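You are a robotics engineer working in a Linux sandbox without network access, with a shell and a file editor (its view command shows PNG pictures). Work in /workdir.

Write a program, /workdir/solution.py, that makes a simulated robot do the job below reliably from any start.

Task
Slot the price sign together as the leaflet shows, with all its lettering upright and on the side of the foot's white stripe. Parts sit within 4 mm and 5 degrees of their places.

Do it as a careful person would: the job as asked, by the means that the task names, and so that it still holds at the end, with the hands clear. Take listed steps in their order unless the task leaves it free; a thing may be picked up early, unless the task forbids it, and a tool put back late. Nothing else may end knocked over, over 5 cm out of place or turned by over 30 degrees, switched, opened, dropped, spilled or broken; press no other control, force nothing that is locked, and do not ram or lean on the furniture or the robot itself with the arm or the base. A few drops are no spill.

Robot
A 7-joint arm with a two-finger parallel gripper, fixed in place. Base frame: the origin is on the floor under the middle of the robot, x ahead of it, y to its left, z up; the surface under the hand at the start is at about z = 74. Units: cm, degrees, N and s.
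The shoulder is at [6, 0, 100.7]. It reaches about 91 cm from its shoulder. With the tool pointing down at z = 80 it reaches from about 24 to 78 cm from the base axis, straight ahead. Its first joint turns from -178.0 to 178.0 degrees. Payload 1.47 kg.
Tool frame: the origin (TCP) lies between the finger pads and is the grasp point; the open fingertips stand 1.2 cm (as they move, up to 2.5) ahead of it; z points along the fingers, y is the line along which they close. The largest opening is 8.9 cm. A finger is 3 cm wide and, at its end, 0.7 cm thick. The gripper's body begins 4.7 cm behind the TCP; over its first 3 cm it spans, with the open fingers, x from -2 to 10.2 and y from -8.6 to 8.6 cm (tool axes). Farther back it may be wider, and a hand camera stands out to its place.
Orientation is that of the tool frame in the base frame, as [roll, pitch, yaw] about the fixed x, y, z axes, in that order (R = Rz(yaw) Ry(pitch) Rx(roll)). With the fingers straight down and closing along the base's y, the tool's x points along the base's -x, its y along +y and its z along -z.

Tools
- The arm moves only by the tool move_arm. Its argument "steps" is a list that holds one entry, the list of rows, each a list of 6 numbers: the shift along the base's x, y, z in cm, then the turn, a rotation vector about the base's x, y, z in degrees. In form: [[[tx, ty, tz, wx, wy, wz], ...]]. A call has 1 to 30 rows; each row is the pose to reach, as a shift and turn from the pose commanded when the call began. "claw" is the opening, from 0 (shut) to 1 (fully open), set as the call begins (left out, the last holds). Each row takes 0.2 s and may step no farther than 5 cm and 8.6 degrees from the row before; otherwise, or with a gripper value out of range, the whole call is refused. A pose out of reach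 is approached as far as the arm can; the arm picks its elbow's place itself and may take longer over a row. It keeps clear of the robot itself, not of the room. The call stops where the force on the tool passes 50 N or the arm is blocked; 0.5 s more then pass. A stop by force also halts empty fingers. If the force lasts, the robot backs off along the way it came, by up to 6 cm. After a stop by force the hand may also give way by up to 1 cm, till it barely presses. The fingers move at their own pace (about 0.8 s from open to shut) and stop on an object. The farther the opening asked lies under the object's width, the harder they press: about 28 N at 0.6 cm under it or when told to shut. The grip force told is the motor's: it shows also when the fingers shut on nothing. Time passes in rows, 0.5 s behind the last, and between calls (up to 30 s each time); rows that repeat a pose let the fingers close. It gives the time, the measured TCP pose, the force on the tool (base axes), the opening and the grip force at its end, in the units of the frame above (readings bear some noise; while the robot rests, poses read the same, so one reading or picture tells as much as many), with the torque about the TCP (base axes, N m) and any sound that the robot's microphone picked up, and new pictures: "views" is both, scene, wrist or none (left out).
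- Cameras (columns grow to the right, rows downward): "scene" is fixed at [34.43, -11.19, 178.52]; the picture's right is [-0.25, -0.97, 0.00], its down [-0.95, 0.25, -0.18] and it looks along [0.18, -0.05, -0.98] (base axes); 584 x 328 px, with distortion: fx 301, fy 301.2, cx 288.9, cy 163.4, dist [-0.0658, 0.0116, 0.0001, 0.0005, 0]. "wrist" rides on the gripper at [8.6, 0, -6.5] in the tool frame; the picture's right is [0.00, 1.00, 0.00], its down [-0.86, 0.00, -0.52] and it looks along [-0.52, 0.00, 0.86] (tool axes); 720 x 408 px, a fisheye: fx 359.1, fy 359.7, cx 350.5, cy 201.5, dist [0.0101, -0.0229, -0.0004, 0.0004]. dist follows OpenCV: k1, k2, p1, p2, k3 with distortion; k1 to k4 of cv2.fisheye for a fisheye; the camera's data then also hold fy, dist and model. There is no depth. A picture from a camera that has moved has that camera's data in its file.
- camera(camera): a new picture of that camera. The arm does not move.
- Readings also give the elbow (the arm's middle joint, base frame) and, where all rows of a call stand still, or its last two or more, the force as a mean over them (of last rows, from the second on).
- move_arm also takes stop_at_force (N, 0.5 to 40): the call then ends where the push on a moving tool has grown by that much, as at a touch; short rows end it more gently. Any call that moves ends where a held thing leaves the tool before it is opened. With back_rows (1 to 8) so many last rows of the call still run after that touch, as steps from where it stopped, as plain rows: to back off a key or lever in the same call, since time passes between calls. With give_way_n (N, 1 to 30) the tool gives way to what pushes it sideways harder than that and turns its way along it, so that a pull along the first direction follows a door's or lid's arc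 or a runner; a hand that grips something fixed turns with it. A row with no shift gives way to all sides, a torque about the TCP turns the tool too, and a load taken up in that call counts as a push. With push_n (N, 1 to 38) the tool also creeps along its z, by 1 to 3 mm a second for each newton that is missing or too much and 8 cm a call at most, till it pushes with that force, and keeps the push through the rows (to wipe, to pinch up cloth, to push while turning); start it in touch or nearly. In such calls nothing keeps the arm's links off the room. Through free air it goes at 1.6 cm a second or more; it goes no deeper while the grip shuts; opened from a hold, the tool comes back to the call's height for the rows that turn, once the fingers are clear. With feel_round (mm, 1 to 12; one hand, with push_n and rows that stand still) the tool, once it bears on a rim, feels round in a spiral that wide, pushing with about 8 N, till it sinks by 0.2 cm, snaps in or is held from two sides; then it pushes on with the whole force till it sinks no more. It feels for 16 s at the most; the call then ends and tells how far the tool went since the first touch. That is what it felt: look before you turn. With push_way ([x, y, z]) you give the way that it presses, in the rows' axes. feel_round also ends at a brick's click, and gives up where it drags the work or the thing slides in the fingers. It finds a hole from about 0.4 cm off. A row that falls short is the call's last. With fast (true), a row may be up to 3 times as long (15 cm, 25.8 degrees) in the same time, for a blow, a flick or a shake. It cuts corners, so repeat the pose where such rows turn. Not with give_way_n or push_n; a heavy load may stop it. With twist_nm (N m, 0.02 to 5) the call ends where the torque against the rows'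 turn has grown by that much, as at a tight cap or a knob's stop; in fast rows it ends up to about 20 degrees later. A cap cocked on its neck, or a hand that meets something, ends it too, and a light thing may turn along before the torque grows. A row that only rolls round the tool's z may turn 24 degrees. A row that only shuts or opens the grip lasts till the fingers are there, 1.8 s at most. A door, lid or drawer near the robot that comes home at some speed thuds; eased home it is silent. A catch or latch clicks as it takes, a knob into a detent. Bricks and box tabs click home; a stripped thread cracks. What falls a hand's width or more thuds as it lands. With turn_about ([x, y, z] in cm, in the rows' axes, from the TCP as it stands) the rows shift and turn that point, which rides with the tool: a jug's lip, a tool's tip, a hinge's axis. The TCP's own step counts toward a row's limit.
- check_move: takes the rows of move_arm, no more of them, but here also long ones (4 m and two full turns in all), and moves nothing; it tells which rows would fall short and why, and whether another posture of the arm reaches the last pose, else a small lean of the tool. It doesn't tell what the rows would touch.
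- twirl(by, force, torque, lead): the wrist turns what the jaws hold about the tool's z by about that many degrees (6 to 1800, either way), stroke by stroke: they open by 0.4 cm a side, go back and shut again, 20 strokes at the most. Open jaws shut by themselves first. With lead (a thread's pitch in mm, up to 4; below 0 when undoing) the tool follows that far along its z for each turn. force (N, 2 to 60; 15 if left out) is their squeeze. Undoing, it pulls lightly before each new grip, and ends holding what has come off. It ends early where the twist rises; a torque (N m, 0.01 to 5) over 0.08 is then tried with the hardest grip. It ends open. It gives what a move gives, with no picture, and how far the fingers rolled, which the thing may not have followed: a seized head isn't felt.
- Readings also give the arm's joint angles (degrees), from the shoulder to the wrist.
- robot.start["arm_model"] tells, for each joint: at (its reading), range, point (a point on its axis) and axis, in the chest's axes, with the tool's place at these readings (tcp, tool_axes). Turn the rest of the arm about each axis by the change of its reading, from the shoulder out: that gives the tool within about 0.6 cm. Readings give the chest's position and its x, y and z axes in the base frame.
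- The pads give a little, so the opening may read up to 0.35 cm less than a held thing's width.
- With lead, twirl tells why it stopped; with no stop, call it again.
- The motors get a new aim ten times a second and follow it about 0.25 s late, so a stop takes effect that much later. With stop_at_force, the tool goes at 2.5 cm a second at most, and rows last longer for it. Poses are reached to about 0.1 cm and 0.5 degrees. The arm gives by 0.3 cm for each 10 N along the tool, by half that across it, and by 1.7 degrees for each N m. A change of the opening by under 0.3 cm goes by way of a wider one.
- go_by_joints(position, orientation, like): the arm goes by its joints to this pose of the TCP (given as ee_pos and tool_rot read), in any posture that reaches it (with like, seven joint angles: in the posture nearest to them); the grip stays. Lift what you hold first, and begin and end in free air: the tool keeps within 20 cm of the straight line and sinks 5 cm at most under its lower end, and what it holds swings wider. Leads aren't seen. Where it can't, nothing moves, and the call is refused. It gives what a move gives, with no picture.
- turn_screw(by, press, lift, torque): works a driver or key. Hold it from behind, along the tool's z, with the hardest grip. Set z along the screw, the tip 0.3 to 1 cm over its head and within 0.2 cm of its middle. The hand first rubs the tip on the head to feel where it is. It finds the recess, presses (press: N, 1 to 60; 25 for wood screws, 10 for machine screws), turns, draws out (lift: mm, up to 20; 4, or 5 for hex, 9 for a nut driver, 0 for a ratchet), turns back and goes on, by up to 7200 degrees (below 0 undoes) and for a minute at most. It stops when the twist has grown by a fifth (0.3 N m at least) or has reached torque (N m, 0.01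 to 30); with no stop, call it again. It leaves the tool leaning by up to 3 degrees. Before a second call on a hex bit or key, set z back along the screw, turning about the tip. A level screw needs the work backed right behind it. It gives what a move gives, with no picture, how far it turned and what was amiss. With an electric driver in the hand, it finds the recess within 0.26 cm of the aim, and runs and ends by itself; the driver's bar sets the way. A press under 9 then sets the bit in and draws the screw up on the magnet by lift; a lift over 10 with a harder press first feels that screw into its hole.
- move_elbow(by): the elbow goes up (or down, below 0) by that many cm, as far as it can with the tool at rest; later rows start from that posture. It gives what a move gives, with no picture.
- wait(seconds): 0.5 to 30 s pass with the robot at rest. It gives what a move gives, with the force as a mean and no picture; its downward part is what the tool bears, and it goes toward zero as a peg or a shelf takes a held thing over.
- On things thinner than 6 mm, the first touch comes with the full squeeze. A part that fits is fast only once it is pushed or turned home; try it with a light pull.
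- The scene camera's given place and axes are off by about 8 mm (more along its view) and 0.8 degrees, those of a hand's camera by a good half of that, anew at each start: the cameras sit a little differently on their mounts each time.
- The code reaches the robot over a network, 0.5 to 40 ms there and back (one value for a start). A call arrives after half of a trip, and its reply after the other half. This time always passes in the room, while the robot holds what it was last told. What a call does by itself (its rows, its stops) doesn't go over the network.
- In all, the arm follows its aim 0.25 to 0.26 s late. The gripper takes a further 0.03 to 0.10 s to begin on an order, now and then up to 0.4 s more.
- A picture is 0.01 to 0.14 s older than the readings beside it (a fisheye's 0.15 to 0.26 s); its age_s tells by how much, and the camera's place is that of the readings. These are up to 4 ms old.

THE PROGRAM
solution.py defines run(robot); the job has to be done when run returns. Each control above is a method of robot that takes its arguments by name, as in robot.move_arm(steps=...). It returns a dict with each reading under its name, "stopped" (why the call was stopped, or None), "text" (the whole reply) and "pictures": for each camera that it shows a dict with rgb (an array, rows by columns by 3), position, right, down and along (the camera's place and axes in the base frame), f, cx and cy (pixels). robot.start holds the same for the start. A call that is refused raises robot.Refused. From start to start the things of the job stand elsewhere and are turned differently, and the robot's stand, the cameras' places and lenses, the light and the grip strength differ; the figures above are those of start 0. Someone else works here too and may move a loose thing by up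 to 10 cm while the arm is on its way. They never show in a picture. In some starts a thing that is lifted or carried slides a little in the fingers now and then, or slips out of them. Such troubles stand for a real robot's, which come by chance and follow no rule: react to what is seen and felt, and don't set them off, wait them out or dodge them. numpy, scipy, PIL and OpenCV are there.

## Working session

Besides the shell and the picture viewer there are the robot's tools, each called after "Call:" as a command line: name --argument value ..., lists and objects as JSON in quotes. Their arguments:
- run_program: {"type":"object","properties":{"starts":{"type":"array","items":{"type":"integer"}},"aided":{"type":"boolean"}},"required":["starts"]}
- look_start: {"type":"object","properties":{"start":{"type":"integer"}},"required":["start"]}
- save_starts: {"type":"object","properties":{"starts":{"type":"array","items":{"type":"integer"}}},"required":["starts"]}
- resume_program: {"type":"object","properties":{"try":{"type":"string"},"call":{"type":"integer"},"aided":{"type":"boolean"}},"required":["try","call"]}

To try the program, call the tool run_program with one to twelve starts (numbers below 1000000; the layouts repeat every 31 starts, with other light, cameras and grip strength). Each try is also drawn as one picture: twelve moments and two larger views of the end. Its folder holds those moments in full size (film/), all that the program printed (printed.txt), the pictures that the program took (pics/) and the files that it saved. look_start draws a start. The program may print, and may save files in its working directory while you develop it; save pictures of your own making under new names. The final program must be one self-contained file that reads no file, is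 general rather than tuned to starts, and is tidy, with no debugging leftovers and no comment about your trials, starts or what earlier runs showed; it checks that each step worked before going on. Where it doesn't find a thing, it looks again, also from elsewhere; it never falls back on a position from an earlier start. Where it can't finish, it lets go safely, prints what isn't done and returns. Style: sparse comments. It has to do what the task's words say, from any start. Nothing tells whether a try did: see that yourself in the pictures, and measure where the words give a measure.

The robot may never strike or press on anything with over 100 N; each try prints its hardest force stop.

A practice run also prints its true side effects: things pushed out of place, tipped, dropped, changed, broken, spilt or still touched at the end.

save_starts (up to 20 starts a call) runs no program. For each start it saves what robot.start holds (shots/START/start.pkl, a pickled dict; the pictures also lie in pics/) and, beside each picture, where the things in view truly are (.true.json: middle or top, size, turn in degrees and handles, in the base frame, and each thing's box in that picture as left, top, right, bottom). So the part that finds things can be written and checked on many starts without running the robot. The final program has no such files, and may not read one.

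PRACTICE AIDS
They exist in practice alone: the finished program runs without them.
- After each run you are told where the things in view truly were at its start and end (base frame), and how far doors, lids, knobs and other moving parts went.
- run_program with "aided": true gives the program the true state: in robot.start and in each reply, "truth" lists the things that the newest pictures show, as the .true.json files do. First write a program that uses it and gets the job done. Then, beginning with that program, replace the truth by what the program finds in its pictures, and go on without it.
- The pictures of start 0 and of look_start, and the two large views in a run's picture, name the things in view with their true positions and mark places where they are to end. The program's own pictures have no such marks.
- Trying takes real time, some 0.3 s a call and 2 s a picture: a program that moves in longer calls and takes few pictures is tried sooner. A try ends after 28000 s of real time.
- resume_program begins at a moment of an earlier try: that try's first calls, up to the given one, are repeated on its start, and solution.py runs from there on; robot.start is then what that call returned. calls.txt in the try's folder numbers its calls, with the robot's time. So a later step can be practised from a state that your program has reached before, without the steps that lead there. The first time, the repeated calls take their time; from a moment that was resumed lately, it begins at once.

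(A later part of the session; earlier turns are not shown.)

Call:
run_program --starts '[40,43,46,50,51,52,53,54,55,56,57,58]' --aided true

```text
start 40: the program ran to its end; ended at 710 s after 282 calls; force stops 0; side effects: none; picture: runs/029_start40/film.png
truly, at the start (base frame, cm): sign foot middle [66.2, -18.5, 75.4], turned -101.0 degrees; grooved upright middle [51.6, -37.9, 75.1], turned -83.0 degrees; grooved upright middle [55.3, -45.4, 75.1], turned -98.0 degrees; grooved upright middle [57.2, -55.4, 75.1], turned -114.0 degrees; blue name slat middle [54.6, 4.5, 76.9], turned -94.0 degrees; red name slat middle [43.7, 5.4, 76.9], turned -94.0 degrees; yellow name slat middle [49.1, 5.0, 76.9], turned -94.0 degrees; blue price slat middle [68.5, 5.1, 76.9], turned -91.0 degrees; red price slat middle [73.9, 5.0, 76.9], turned -91.0 degrees; yellow price slat middle [63.0, 5.2, 76.9], turned -91.0 degrees; header rail middle [37.8, -22.8, 76.2], turned 154.0 degrees; red line plug middle [50.0, 23.4, 74.8], turned -18.0 degrees; blue line plug middle [55.4, 23.4, 74.8], turned -18.0 degrees; name slat rest middle [49.1, 5.0, 74.8], turned -94.0 degrees; yellow line plug middle [60.8, 23.4, 74.8], turned -18.0 degrees
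truly, at the end (base frame, cm): sign foot middle [66.2, -18.5, 75.4], turned -101.0 degrees; grooved upright middle [64.0, -29.8, 83.8], turned 79.0 degrees; grooved upright middle [65.4, -22.4, 83.8], turned -101.0 degrees; grooved upright middle [68.3, -7.1, 83.8], turned 79.0 degrees; blue name slat middle [66.9, -14.7, 79.1], turned -101.0 degrees; red name slat middle [66.9, -14.8, 83.7], turned -101.0 degrees; yellow name slat middle [66.9, -14.8, 88.3], turned -101.0 degrees; blue price slat middle [64.7, -26.1, 79.1], turned -101.0 degrees; red price slat middle [64.7, -26.1, 83.7], turned -101.0 degrees; yellow price slat middle [64.7, -26.0, 88.3], turned -101.0 degrees; header rail middle [66.2, -18.5, 93.0], turned -101.0 degrees; name slat rest middle [49.0, 5.0, 74.8], turned -94.0 degrees; price slat rest middle [68.5, 5.1, 74.8], turned -91.0 degrees; plastic cup middle [91.5, -6.0, 80.4], turned 90.0 degrees; price sign leaflet middle [88.7, -34.3, 87.3], turned -90.0 degrees; plastic cup middle [91.3, 1.7, 80.4], turned 130.0 degrees
calls 279 real 1036 cpu 123 troubles 2 crashes 0

start 43: the program ran to its end; ended at 784 s after 311 calls; force stops 0; side effects: none; picture: runs/029_start43/film.png
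truly, at the start (base frame, cm): sign foot middle [66.4, -9.7, 75.4], turned 105.0 degrees; grooved upright middle [59.0, -30.3, 75.1], turned -92.0 degrees; grooved upright middle [60.4, -36.4, 75.1], turned -93.0 degrees; grooved upright middle [66.3, -43.8, 75.1], turned -105.0 degrees; blue name slat middle [51.5, 13.1, 76.9], turned -116.0 degrees; red name slat middle [41.6, 17.9, 76.9], turned -116.0 degrees; yellow name slat middle [46.6, 15.5, 76.9], turned -116.0 degrees; blue price slat middle [67.8, 20.1, 76.9], turned -115.0 degrees; red price slat middle [72.7, 17.8, 76.9], turned -115.0 degrees; yellow price slat middle [62.8, 22.4, 76.9], turned -115.0 degrees; header rail middle [40.5, -5.0, 76.2], turned 2.0 degrees; red line plug middle [50.0, 33.4, 74.8], turned -18.0 degrees; name slat rest middle [46.6, 15.5, 74.8], turned -116.0 degrees; blue line plug middle [55.4, 33.4, 74.8], turned -18.0 degrees; yellow line plug middle [60.8, 33.4, 74.8], turned -18.0 degrees; white line plug middle [66.2, 33.4, 74.8], turned -18.0 degrees
truly, at the end (base frame, cm): sign foot middle [66.4, -9.7, 75.4], turned 105.0 degrees; grooved upright middle [69.3, -20.8, 83.8], turned 105.0 degrees; grooved upright middle [63.5, 1.4, 83.8], turned 105.0 degrees; grooved upright middle [65.4, -5.8, 83.8], turned 104.0 degrees; blue name slat middle [67.3, -13.3, 79.1], turned 105.0 degrees; red name slat middle [67.3, -13.3, 83.7], turned 104.0 degrees; yellow name slat middle [67.3, -13.3, 88.3], turned 105.0 degrees; blue price slat middle [64.4, -2.2, 79.1], turned 105.0 degrees; red price slat middle [64.4, -2.2, 83.7], turned 105.0 degrees; yellow price slat middle [64.4, -2.1, 88.3], turned 105.0 degrees; header rail middle [66.4, -9.7, 93.0], turned 105.0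 degrees; price sign leaflet middle [90.8, -26.7, 87.3], turned -90.0 degrees; name slat rest middle [46.6, 15.5, 74.8], turned -116.0 degrees
calls 307 real 1109 cpu 131 troubles 3 crashes 0

start 46: the program ran to its end; ended at 1167 s after 488 calls; force stops 0; side effects: none; picture: runs/029_start46/film.png
truly, at the start (base frame, cm): sign foot middle [72.4, -7.3, 75.4], turned 88.0 degrees; grooved upright middle [53.3, -27.2, 75.1], turned -82.0 degrees; grooved upright middle [60.9, -35.8, 75.1], turned -81.0 degrees; grooved upright middle [60.6, -44.9, 75.1], turned -113.0 degrees; blue name slat middle [62.5, 20.8, 76.9], turned -86.0 degrees; red name slat middle [51.5, 20.0, 76.9], turned -86.0 degrees; yellow name slat middle [57.0, 20.4, 76.9], turned -86.0 degrees; blue price slat middle [75.5, 13.8, 76.9], turned -90.0 degrees; red price slat middle [81.0, 13.9, 76.9], turned -90.0 degrees; yellow price slat middle [70.0, 13.8, 76.9], turned -90.0 degrees; header rail middle [49.9, -6.9, 76.2], turned 119.0 degrees
truly, at the end (base frame, cm): sign foot middle [69.0, -7.0, 75.4], turned 88.0 degrees; grooved upright middle [68.7, -18.5, 83.8], turned 88.0 degrees; grooved upright middle [69.1, -3.0, 83.8], turned 88.0 degrees; grooved upright middle [69.3, 4.5, 83.8], turned 89.0 degrees; blue name slat middle [68.9, -10.8, 79.1], turned 89.0 degrees; red name slat middle [68.9, -10.7, 83.7], turned 88.0 degrees; yellow name slat middle [68.9, -10.8, 88.3], turned 88.0 degrees; blue price slat middle [69.2, 0.8, 79.1], turned 89.0 degrees; red price slat middle [69.2, 0.8, 83.7], turned 89.0 degrees; yellow price slat middle [69.3, 0.9, 88.3], turned 89.0 degrees; header rail middle [69.0, -6.9, 93.1], turned 88.0 degrees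; price slat rest middle [75.5, 13.8, 74.8], turned -90.0 degrees; name slat rest middle [56.8, 20.4, 74.8], turned -86.0 degrees; price sign leaflet middle [92.1, -24.4, 87.3], turned -91.0 degrees; plastic cup middle [91.5, 4.0, 80.4], turned 90.0 degrees
calls 485 real 1514 cpu 196 troubles 6 crashes 0

start 50: the program ran to its end; ended at 1039 s after 401 calls; force stops 0; side effects: none; picture: runs/029_start50/film.png
truly, at the start (base frame, cm): sign foot middle [72.1, -7.9, 75.4], turned 76.0 degrees; grooved upright middle [52.9, -27.0, 75.1], turned -74.0 degrees; grooved upright middle [55.3, -35.9, 75.1], turned -98.0 degrees; grooved upright middle [62.4, -43.5, 75.1], turned -103.0 degrees; blue name slat middle [55.9, 18.9, 76.9], turned -53.0 degrees; red name slat middle [47.0, 12.3, 76.9], turned -53.0 degrees; yellow name slat middle [51.5, 15.6, 76.9], turned -53.0 degrees; blue price slat middle [74.3, 14.7, 76.9], turned -82.0 degrees; red price slat middle [79.7, 15.5, 76.9], turned -82.0 degrees; yellow price slat middle [68.8, 13.9, 76.9], turned -82.0 degrees; header rail middle [43.5, -12.1, 76.2], turned -3.0 degrees
truly, at the end (base frame, cm): sign foot middle [68.7, -7.5, 75.4], turned 76.0 degrees; grooved upright middle [71.5, 3.7, 83.8], turned -103.0 degrees; grooved upright middle [69.7, -3.6, 83.8], turned 76.0 degrees; grooved upright middle [66.1, -18.6, 83.8], turned -104.0 degrees; blue name slat middle [67.9, -11.1, 79.1], turned 76.0 degrees; red name slat middle [67.9, -11.1, 83.7], turned 76.0 degrees; yellow name slat middle [67.9, -11.1, 88.3], turned 76.0 degrees; blue price slat middle [70.6, 0.1, 79.1], turned 77.0 degrees; red price slat middle [70.6, 0.1, 83.7], turned 77.0 degrees;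 yellow price slat middle [70.6, 0.1, 88.3], turned 76.0 degrees; header rail middle [68.8, -7.5, 93.0], turned 76.0 degrees; name slat rest middle [51.2, 15.4, 74.8], turned -53.0 degrees; price slat rest middle [73.9, 14.6, 74.8], turned -82.0 degrees; plastic cup middle [96.5, 4.0, 80.4], turned 90.0 degrees
calls 397 real 1406 cpu 233 troubles 4 crashes 0

start 51: the program ran to its end; ended at 822 s after 351 calls; force stops 0; side effects: none; picture: runs/029_start51/film.png
truly, at the start (base frame, cm): sign foot middle [68.4, -18.9, 75.4], turned -80.0 degrees; grooved upright middle [50.3, -37.4, 75.1], turned -119.0 degrees; grooved upright middle [61.0, -46.8, 75.1], turned -93.0 degrees; grooved upright middle [51.2, -53.8, 75.1], turned -99.0 degrees; blue name slat middle [57.9, -1.2, 76.9], turned -89.0 degrees; red name slat middle [46.9, -1.4, 76.9], turned -89.0 degrees; yellow name slat middle [52.4, -1.3, 76.9], turned -89.0 degrees; blue price slat middle [76.3, 1.8, 76.9], turned -94.0 degrees; red price slat middle [81.8, 1.4, 76.9], turned -94.0 degrees; yellow price slat middle [70.8, 2.3, 76.9], turned -94.0 degrees; header rail middle [41.0, -23.1, 76.2], turned 24.0 degrees; name slat rest middle [52.4, -1.3, 74.8], turned -89.0 degrees; red line plug middle [50.0, 23.4, 74.8], turned -18.0 degrees; blue line plug middle [55.4, 23.4, 74.8], turned -18.0 degrees; price slat rest middle [76.3, 1.8, 74.8], turned -94.0 degrees; yellow line plug middle [60.8, 23.4, 74.8], turned -18.0 degrees
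truly, at the end (base frame, cm): sign foot middle [65.0, -18.0, 75.4], turned -92.0 degrees; grooved upright middle [64.8, -21.9, 83.8], turned 88.0 degrees; grooved upright middle [64.5, -29.5, 83.8], turned 88.0 degrees; grooved upright middle [65.4, -6.5, 83.8], turned 88.0 degrees; blue name slat middle [65.1, -14.1, 79.1], turned -92.0 degrees; red name slat middle [65.1, -14.2, 83.7], turned -92.0 degrees; yellow name slat middle [65.1, -14.2, 88.3], turned -92.0 degrees; blue price slat middle [64.6, -25.7, 79.1], turned -92.0 degrees; red price slat middle [64.6, -25.6, 83.7], turned -92.0 degrees; yellow price slat middle [64.7, -25.7, 88.3], turned -93.0 degrees; header rail middle [65.0, -17.9, 93.0], turned -92.0 degrees; name slat rest middle [52.3, -1.3, 74.8], turned -89.0 degrees; price slat rest middle [76.3, 1.8, 74.8], turned -94.0 degrees; price sign leaflet middle [89.8, -33.6, 87.3], turned -87.0 degrees
calls 347 real 1181 cpu 141 troubles 3 crashes 0

start 52: the program ran to its end; ended at 748 s after 304 calls; force stops 0; side effects: none; picture: runs/029_start52/film.png
truly, at the start (base frame, cm): sign foot middle [73.8, -17.9, 75.4], turned -94.0 degrees; grooved upright middle [65.5, -40.2, 75.1], turned -88.0 degrees; grooved upright middle [59.6, -46.7, 75.1], turned -89.0 degrees; grooved upright middle [67.2, -52.3, 75.1], turned -84.0 degrees; blue name slat middle [53.0, 7.2, 76.9], turned -93.0 degrees; red name slat middle [42.0, 7.6, 76.9], turned -93.0 degrees; yellow name slat middle [47.5, 7.4, 76.9], turned -93.0 degrees; blue price slat middle [69.4, 8.6, 76.9], turned -82.0 degrees; red price slat middle [74.9, 9.3, 76.9], turned -82.0 degrees; yellow price slat middle [64.0, 7.8, 76.9], turned -82.0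 degrees; header rail middle [47.7, -26.0, 76.2], turned 41.0 degrees
truly, at the end (base frame, cm): sign foot middle [66.1, -15.8, 75.4], turned -95.0 degrees; grooved upright middle [65.1, -27.2, 83.8], turned 85.0 degrees; grooved upright middle [65.7, -19.8, 83.8], turned 85.0 degrees; grooved upright middle [67.0, -4.4, 83.8], turned 85.0 degrees; blue name slat middle [66.4, -12.1, 79.1], turned -95.0 degrees; red name slat middle [66.3, -12.0, 83.7], turned -95.0 degrees; yellow name slat middle [66.4, -12.0, 88.3], turned -95.0 degrees; blue price slat middle [65.4, -23.5, 79.1], turned -95.0 degrees; red price slat middle [65.4, -23.5, 83.7], turned -95.0 degrees; yellow price slat middle [65.4, -23.6, 88.3], turned -95.0 degrees; header rail middle [66.1, -15.8, 93.0], turned -95.0 degrees; name slat rest middle [47.5, 7.4, 74.8], turned -93.0 degrees; price slat rest middle [69.4, 8.6, 74.8], turned -82.0 degrees; plastic cup middle [91.5, -6.0, 80.4], turned 90.0 degrees; price sign leaflet middle [91.9, -32.5, 87.3], turned -90.0 degrees
calls 299 real 1075 cpu 127 troubles 2 crashes 0

start 53: the program ran to its end; ended at 1297 s after 505 calls; force stops 0; side effects: none; picture: runs/029_start53/film.png
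truly, at the start (base frame, cm): sign foot middle [54.4, -20.1, 75.4], turned 14.0 degrees; grooved upright middle [54.4, -38.1, 75.1], turned -66.0 degrees; grooved upright middle [56.0, -46.8, 75.1], turned -89.0 degrees; grooved upright middle [58.8, -55.5, 75.1], turned -105.0 degrees; blue name slat middle [52.2, 0.2, 76.9], turned -97.0 degrees; red name slat middle [41.3, 1.5, 76.9], turned -97.0 degrees; yellow name slat middle [46.7, 0.9, 76.9], turned -97.0 degrees; blue price slat middle [74.9, 3.9, 76.9], turned -80.0 degrees; red price slat middle [80.3, 4.9, 76.9], turned -80.0 degrees; yellow price slat middle [69.5, 3.0, 76.9], turned -80.0 degrees; header rail middle [75.4, -16.9, 76.2], turned -80.0 degrees
truly, at the end (base frame, cm): sign foot middle [54.3, -20.1, 75.4], turned 14.0 degrees; grooved upright middle [65.4, -17.3, 83.8], turned -166.0 degrees; grooved upright middle [58.2, -19.2, 83.8], turned -166.0 degrees; grooved upright middle [43.1, -22.9, 83.8], turned -167.0 degrees; blue name slat middle [50.7, -21.1, 79.1], turned 14.0 degrees; red name slat middle [50.8, -21.0, 83.7], turned 14.0 degrees; yellow name slat middle [50.6, -21.0, 88.3], turned 14.0 degrees; blue price slat middle [61.9, -18.2, 79.1], turned 15.0 degrees; red price slat middle [61.9, -18.2, 83.7], turned 14.0 degrees; header rail middle [75.4, -16.9, 76.2], turned -80.0 degrees; price sign leaflet middle [91.9, -32.5, 87.3], turned -90.0 degrees; name slat rest middle [46.7, 0.9, 74.8], turned -97.0 degrees; plastic cup middle [91.5, -6.0, 80.4], turned 90.0 degrees; price slat rest middle [74.7, 3.9, 74.8], turned -79.0 degrees; plastic cup middle [91.3, 1.7, 80.4], turned 130.0 degrees; plastic cup middle [99.1, -5.7, 80.4], turned -110.0 degrees
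Not done: the yellow price slat is no longer where it was. Missing from the sign: yellow price slat, header.
calls 502 real 1646 cpu 235 troubles 13 crashes 0

start 54: the program ran to its end; ended at 943 s after 377 calls; force stops 0; side effects: none; picture: runs/029_start54/film.png
truly, at the start (base frame, cm): sign foot middle [64.5, -18.7, 75.4], turned -167.0 degrees; grooved upright middle [59.7, -36.9, 75.1], turned -100.0 degrees; grooved upright middle [50.5, -47.5, 75.1], turned -62.0 degrees; grooved upright middle [57.5, -56.5, 75.1], turned -89.0 degrees; blue name slat middle [62.8, -0.7, 76.9], turned -92.0 degrees; red name slat middle [51.8, -0.3, 76.9], turned -92.0 degrees; yellow name slat middle [57.3, -0.5, 76.9], turned -92.0 degrees; blue price slat middle [74.5, 2.3, 76.9], turned -100.0 degrees; red price slat middle [79.9, 1.4, 76.9], turned -100.0 degrees; yellow price slat middle [69.1, 3.2, 76.9], turned -100.0 degrees; header rail middle [36.8, -21.5, 76.2], turned -93.0 degrees; red line plug middle [50.0, 18.4, 74.8], turned -18.0 degrees; name slat rest middle [57.3, -0.5, 74.8], turned -92.0 degrees; blue line plug middle [55.4, 18.4, 74.8], turned -18.0 degrees; yellow line plug middle [60.8, 18.4, 74.8], turned -18.0 degrees
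truly, at the end (base frame, cm): sign foot middle [64.5, -18.7, 75.4], turned -167.0 degrees; grooved upright middle [75.7, -16.1, 83.8], turned 13.0 degrees; grooved upright middle [60.6, -19.6, 83.8], turned 13.0 degrees; grooved upright middle [53.3, -21.2, 83.8], turned -167.0 degrees; blue name slat middle [68.2, -17.8, 79.1], turned -167.0 degrees; red name slat middle [68.2, -17.9, 83.7], turned -167.0 degrees; yellow name slat middle [68.1, -17.8, 88.3], turned -167.0 degrees; blue price slat middle [56.9, -20.4, 79.1], turned -167.0 degrees; red price slat middle [56.9, -20.4, 83.7], turned -167.0 degrees; yellow price slat middle [56.9, -20.4, 88.3], turned -168.0 degrees; header rail middle [64.5, -18.7, 93.0], turned -167.0 degrees; name slat rest middle [58.0, -0.5, 74.8], turned -92.0 degrees; price slat rest middle [74.5, 2.3, 74.8], turned -100.0 degrees; plastic cup middle [91.5, -11.0, 80.4], turned 90.0 degrees; plastic cup middle [91.3, -3.3, 80.4], turned 130.0 degrees; plastic cup middle [91.1, 4.4, 80.4], turned 170.0 degrees
calls 373 real 1338 cpu 189 troubles 3 crashes 0

start 55: the program ran to its end; ended at 754 s after 294 calls; force stops 0; side effects: none; picture: runs/029_start55/film.png
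truly, at the start (base frame, cm): sign foot middle [68.2, -18.0, 75.4], turned -87.0 degrees; grooved upright middle [52.9, -29.3, 75.1], turned -120.0 degrees; grooved upright middle [52.9, -42.1, 75.1], turned -89.0 degrees; grooved upright middle [57.2, -50.2, 75.1], turned -72.0 degrees; blue name slat middle [51.6, 7.2, 76.9], turned -97.0 degrees; red name slat middle [40.7, 8.6, 76.9], turned -97.0 degrees; yellow name slat middle [46.1, 7.9, 76.9], turned -97.0 degrees; blue price slat middle [75.1, 5.0, 76.9], turned -78.0 degrees; red price slat middle [80.5, 6.1, 76.9], turned -78.0 degrees; yellow price slat middle [69.7, 3.9, 76.9], turned -78.0 degrees; header rail middle [41.1, -13.0, 76.2], turned 154.0 degrees; name slat rest middle [46.1, 7.9, 74.8], turned -97.0 degrees; red line plug middle [50.0, 23.4, 74.8], turned -18.0 degrees; blue line plug middle [55.4, 23.4, 74.8], turned -18.0 degrees; yellow line plug middle [60.8, 23.4, 74.8], turned -18.0 degrees; white line plug middle [66.2, 23.4, 74.8], turned -18.0 degrees
truly, at the end (base frame, cm): sign foot middle [65.0, -17.2, 75.4], turned -87.0 degrees; grooved upright middle [65.5, -28.7, 83.8], turned 93.0 degrees; grooved upright middle [65.2, -21.2, 83.8], turned 93.0 degrees; grooved upright middle [64.4, -5.7, 83.8], turned -87.0 degrees; blue name slat middle [64.8, -13.4, 79.1], turned -87.0 degrees; red name slat middle [64.8, -13.4, 83.7], turned -87.0 degrees; yellow name slat middle [64.8, -13.4, 88.3], turned -87.0 degrees; blue price slat middle [65.4, -25.0, 79.1], turned -87.0 degrees; red price slat middle [65.3, -24.9, 83.7], turned -87.0 degrees; yellow price slat middle [65.4, -24.9, 88.3], turned -87.0 degrees; header rail middle [65.0, -17.2, 93.0], turned -87.0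 degrees; price sign leaflet middle [86.5, -33.1, 87.3], turned -93.0 degrees; name slat rest middle [46.0, 7.9, 74.8], turned -97.0 degrees; price slat rest middle [75.0, 5.0, 74.8], turned -78.0 degrees
calls 291 real 1088 cpu 132 troubles 2 crashes 0

start 56: the program ran to its end; ended at 1034 s after 418 calls; force stops 0; side effects: none; picture: runs/029_start56/film.png
truly, at the start (base frame, cm): sign foot middle [61.8, -21.8, 75.4], turned 144.0 degrees; grooved upright middle [60.5, -39.7, 75.1], turned -104.0 degrees; grooved upright middle [59.4, -47.1, 75.1], turned -93.0 degrees; grooved upright middle [59.2, -55.9, 75.1], turned -94.0 degrees; blue name slat middle [58.9, 7.4, 76.9], turned -96.0 degrees; red name slat middle [47.9, 8.5, 76.9], turned -96.0 degrees; yellow name slat middle [53.4, 7.9, 76.9], turned -96.0 degrees; blue price slat middle [73.7, 1.1, 76.9], turned -96.0 degrees; red price slat middle [79.2, 0.5, 76.9], turned -96.0 degrees; yellow price slat middle [68.2, 1.7, 76.9], turned -96.0 degrees; header rail middle [39.7, -27.3, 76.2], turned 71.0 degrees; red line plug middle [50.0, 23.4, 74.8], turned -18.0 degrees; blue line plug middle [55.4, 23.4, 74.8], turned -18.0 degrees; name slat rest middle [53.4, 7.9, 74.8], turned -96.0 degrees; yellow line plug middle [60.8, 23.4, 74.8], turned -18.0 degrees; white line plug middle [66.2, 23.4, 74.8], turned -18.0 degrees
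truly, at the end (base frame, cm): sign foot middle [61.8, -21.8, 75.4], turned 144.0 degrees; grooved upright middle [71.1, -28.6, 83.8], turned 144.0 degrees; grooved upright middle [58.5, -19.5, 83.8], turned -36.0 degrees; grooved upright middle [52.4, -15.1, 83.8], turned -36.0 degrees; blue name slat middle [64.9, -24.0, 79.1], turned 144.0 degrees; red name slat middle [64.9, -24.1, 83.7], turned 144.0 degrees; yellow name slat middle [60.2, -30.4, 76.3], turned 144.0 degrees; blue price slat middle [55.4, -17.3, 79.1], turned 144.0 degrees; red price slat middle [55.4, -17.3, 83.7], turned 145.0 degrees; yellow price slat middle [68.2, 1.7, 76.9], turned -96.0 degrees; header rail middle [39.7, -27.3, 76.2], turned 71.0 degrees; price slat rest middle [73.7, 1.1, 74.8], turned -96.0 degrees; price sign leaflet middle [89.2, -33.5, 87.3], turned -86.0 degrees; name slat rest middle [53.4, 7.9, 74.8], turned -96.0 degrees; plastic cup middle [91.5, -6.0, 80.4], turned 90.0 degrees; plastic cup middle [91.3, 1.7, 80.4], turned 130.0 degrees
Not done: the yellow name slat is no longer where it was. Missing from the sign: yellow name slat, yellow price slat, header.
calls 415 real 1341 cpu 161 troubles 9 crashes 0

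start 57: the program ran to its end; ended at 441 s after 106 calls; force stops 0; side effects: none; picture: runs/029_start57/film.png
truly, at the start (base frame, cm): sign foot middle [66.7, -20.3, 75.4], turned -101.0 degrees; grooved upright middle [58.0, -40.4, 75.1], turned -96.0 degrees; grooved upright middle [63.8, -46.1, 75.1], turned -93.0 degrees; grooved upright middle [54.8, -54.3, 75.1], turned -94.0 degrees; blue name slat middle [51.7, -0.9, 76.9], turned -102.0 degrees; red name slat middle [40.9, 1.4, 76.9], turned -102.0 degrees; yellow name slat middle [46.3, 0.3, 76.9], turned -102.0 degrees; blue price slat middle [68.9, 9.7, 76.9], turned -96.0 degrees; red price slat middle [74.4, 9.2, 76.9], turned -96.0 degrees; yellow price slat middle [63.4, 10.3, 76.9], turned -96.0 degrees; header rail middle [43.8, -23.9, 76.2], turned -145.0 degrees; name slat rest middle [46.3, 0.3, 74.8], turned -102.0 degrees; price slat rest middle [68.9, 9.7, 74.8], turned -96.0 degrees; red line plug middle [50.0, 23.4, 74.8], turned -18.0 degrees; blue line plug middle [55.4, 23.4, 74.8], turned -18.0 degrees
truly, at the end (base frame, cm): sign foot middle [66.7, -20.3, 75.4], turned -101.0 degrees; grooved upright middle [58.0, -40.4, 75.1], turned -96.0 degrees; grooved upright middle [63.8, -46.1, 75.1], turned -93.0 degrees; grooved upright middle [72.9, -28.1, 75.1], turned 157.0 degrees; blue name slat middle [51.7, -0.9, 76.9], turned -102.0 degrees; red name slat middle [40.9, 1.4, 76.9], turned -102.0 degrees; yellow name slat middle [46.3, 0.3, 76.9], turned -102.0 degrees; blue price slat middle [68.9, 9.7, 76.9], turned -96.0 degrees; red price slat middle [74.4, 9.2, 76.9], turned -96.0 degrees; yellow price slat middle [63.4, 10.3, 76.9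], turned -96.0 degrees; header rail middle [43.8, -23.9, 76.2], turned -145.0 degrees; name slat rest middle [46.3, 0.3, 74.8], turned -102.0 degrees; red line plug middle [50.0, 23.4, 74.8], turned -18.0 degrees; price slat rest middle [68.9, 9.7, 74.8], turned -96.0 degrees; blue line plug middle [55.4, 23.4, 74.8], turned -18.0 degrees; yellow line plug middle [60.8, 23.4, 74.8], turned -18.0 degrees
Not done: the upright is out of reach. Missing from the sign: upright, upright, upright, blue name slat, blue price slat, red name slat, red price slat, yellow name slat, yellow price slat, header.
calls 105 real 874 cpu 251 troubles 8 crashes 0

start 58: the program ran to its end; ended at 826 s after 332 calls; force stops 0; side effects: none; picture: runs/029_start58/film.png
truly, at the start (base frame, cm): sign foot middle [63.4, 6.0, 75.4], turned 4.0 degrees; grooved upright middle [66.1, -7.4, 75.1], turned -64.0 degrees; grooved upright middle [68.3, -20.0, 75.1], turned -111.0 degrees; grooved upright middle [60.2, -35.3, 75.1], turned -54.0 degrees; blue name slat middle [56.6, 30.4, 76.9], turned -86.0 degrees; red name slat middle [45.6, 29.6, 76.9], turned -86.0 degrees; yellow name slat middle [51.1, 30.0, 76.9], turned -86.0 degrees; blue price slat middle [73.8, 23.6, 76.9], turned -76.0 degrees; red price slat middle [79.2, 24.9, 76.9], turned -76.0 degrees; yellow price slat middle [68.5, 22.2, 76.9], turned -76.0 degrees; header rail middle [37.2, 6.7, 76.2], turned 100.0 degrees; red line plug middle [50.0, 43.4, 74.8], turned -18.0 degrees; name slat rest middle [51.1, 30.0, 74.8], turned -86.0 degrees; blue line plug middle [55.4, 43.4, 74.8], turned -18.0 degrees; yellow line plug middle [60.8, 43.4, 74.8], turned -18.0 degrees; white line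 plug middle [66.2, 43.4, 74.8], turned -18.0 degrees
truly, at the end (base frame, cm): sign foot middle [59.9, 5.7, 75.4], turned 4.0 degrees; grooved upright middle [71.4, 6.5, 83.8], turned -176.0 degrees; grooved upright middle [63.9, 5.9, 83.8], turned -176.0 degrees; grooved upright middle [48.4, 4.8, 83.8], turned 4.0 degrees; blue name slat middle [56.1, 5.4, 79.1], turned 4.0 degrees; red name slat middle [56.2, 5.4, 83.7], turned 4.0 degrees; yellow name slat middle [56.1, 5.4, 88.3], turned 4.0 degrees; blue price slat middle [67.6, 6.2, 79.1], turned 4.0 degrees; red price slat middle [67.7, 6.2, 83.7], turned 4.0 degrees; yellow price slat middle [67.6, 6.2, 88.3], turned 4.0 degrees; header rail middle [59.9, 5.7, 93.1], turned 4.0 degrees; price sign leaflet middle [89.5, -14.8, 87.3], turned -89.0 degrees; plastic cup middle [91.5, 14.0, 80.4], turned 90.0 degrees; price slat rest middle [73.8, 23.5, 74.8], turned -76.0 degrees; plastic cup middle [91.3, 21.7, 80.4], turned 130.0 degrees; plastic cup middle [99.1, 14.3, 80.4], turned -110.0 degrees
calls 329 real 1146 cpu 145 troubles 3 crashes 0
```

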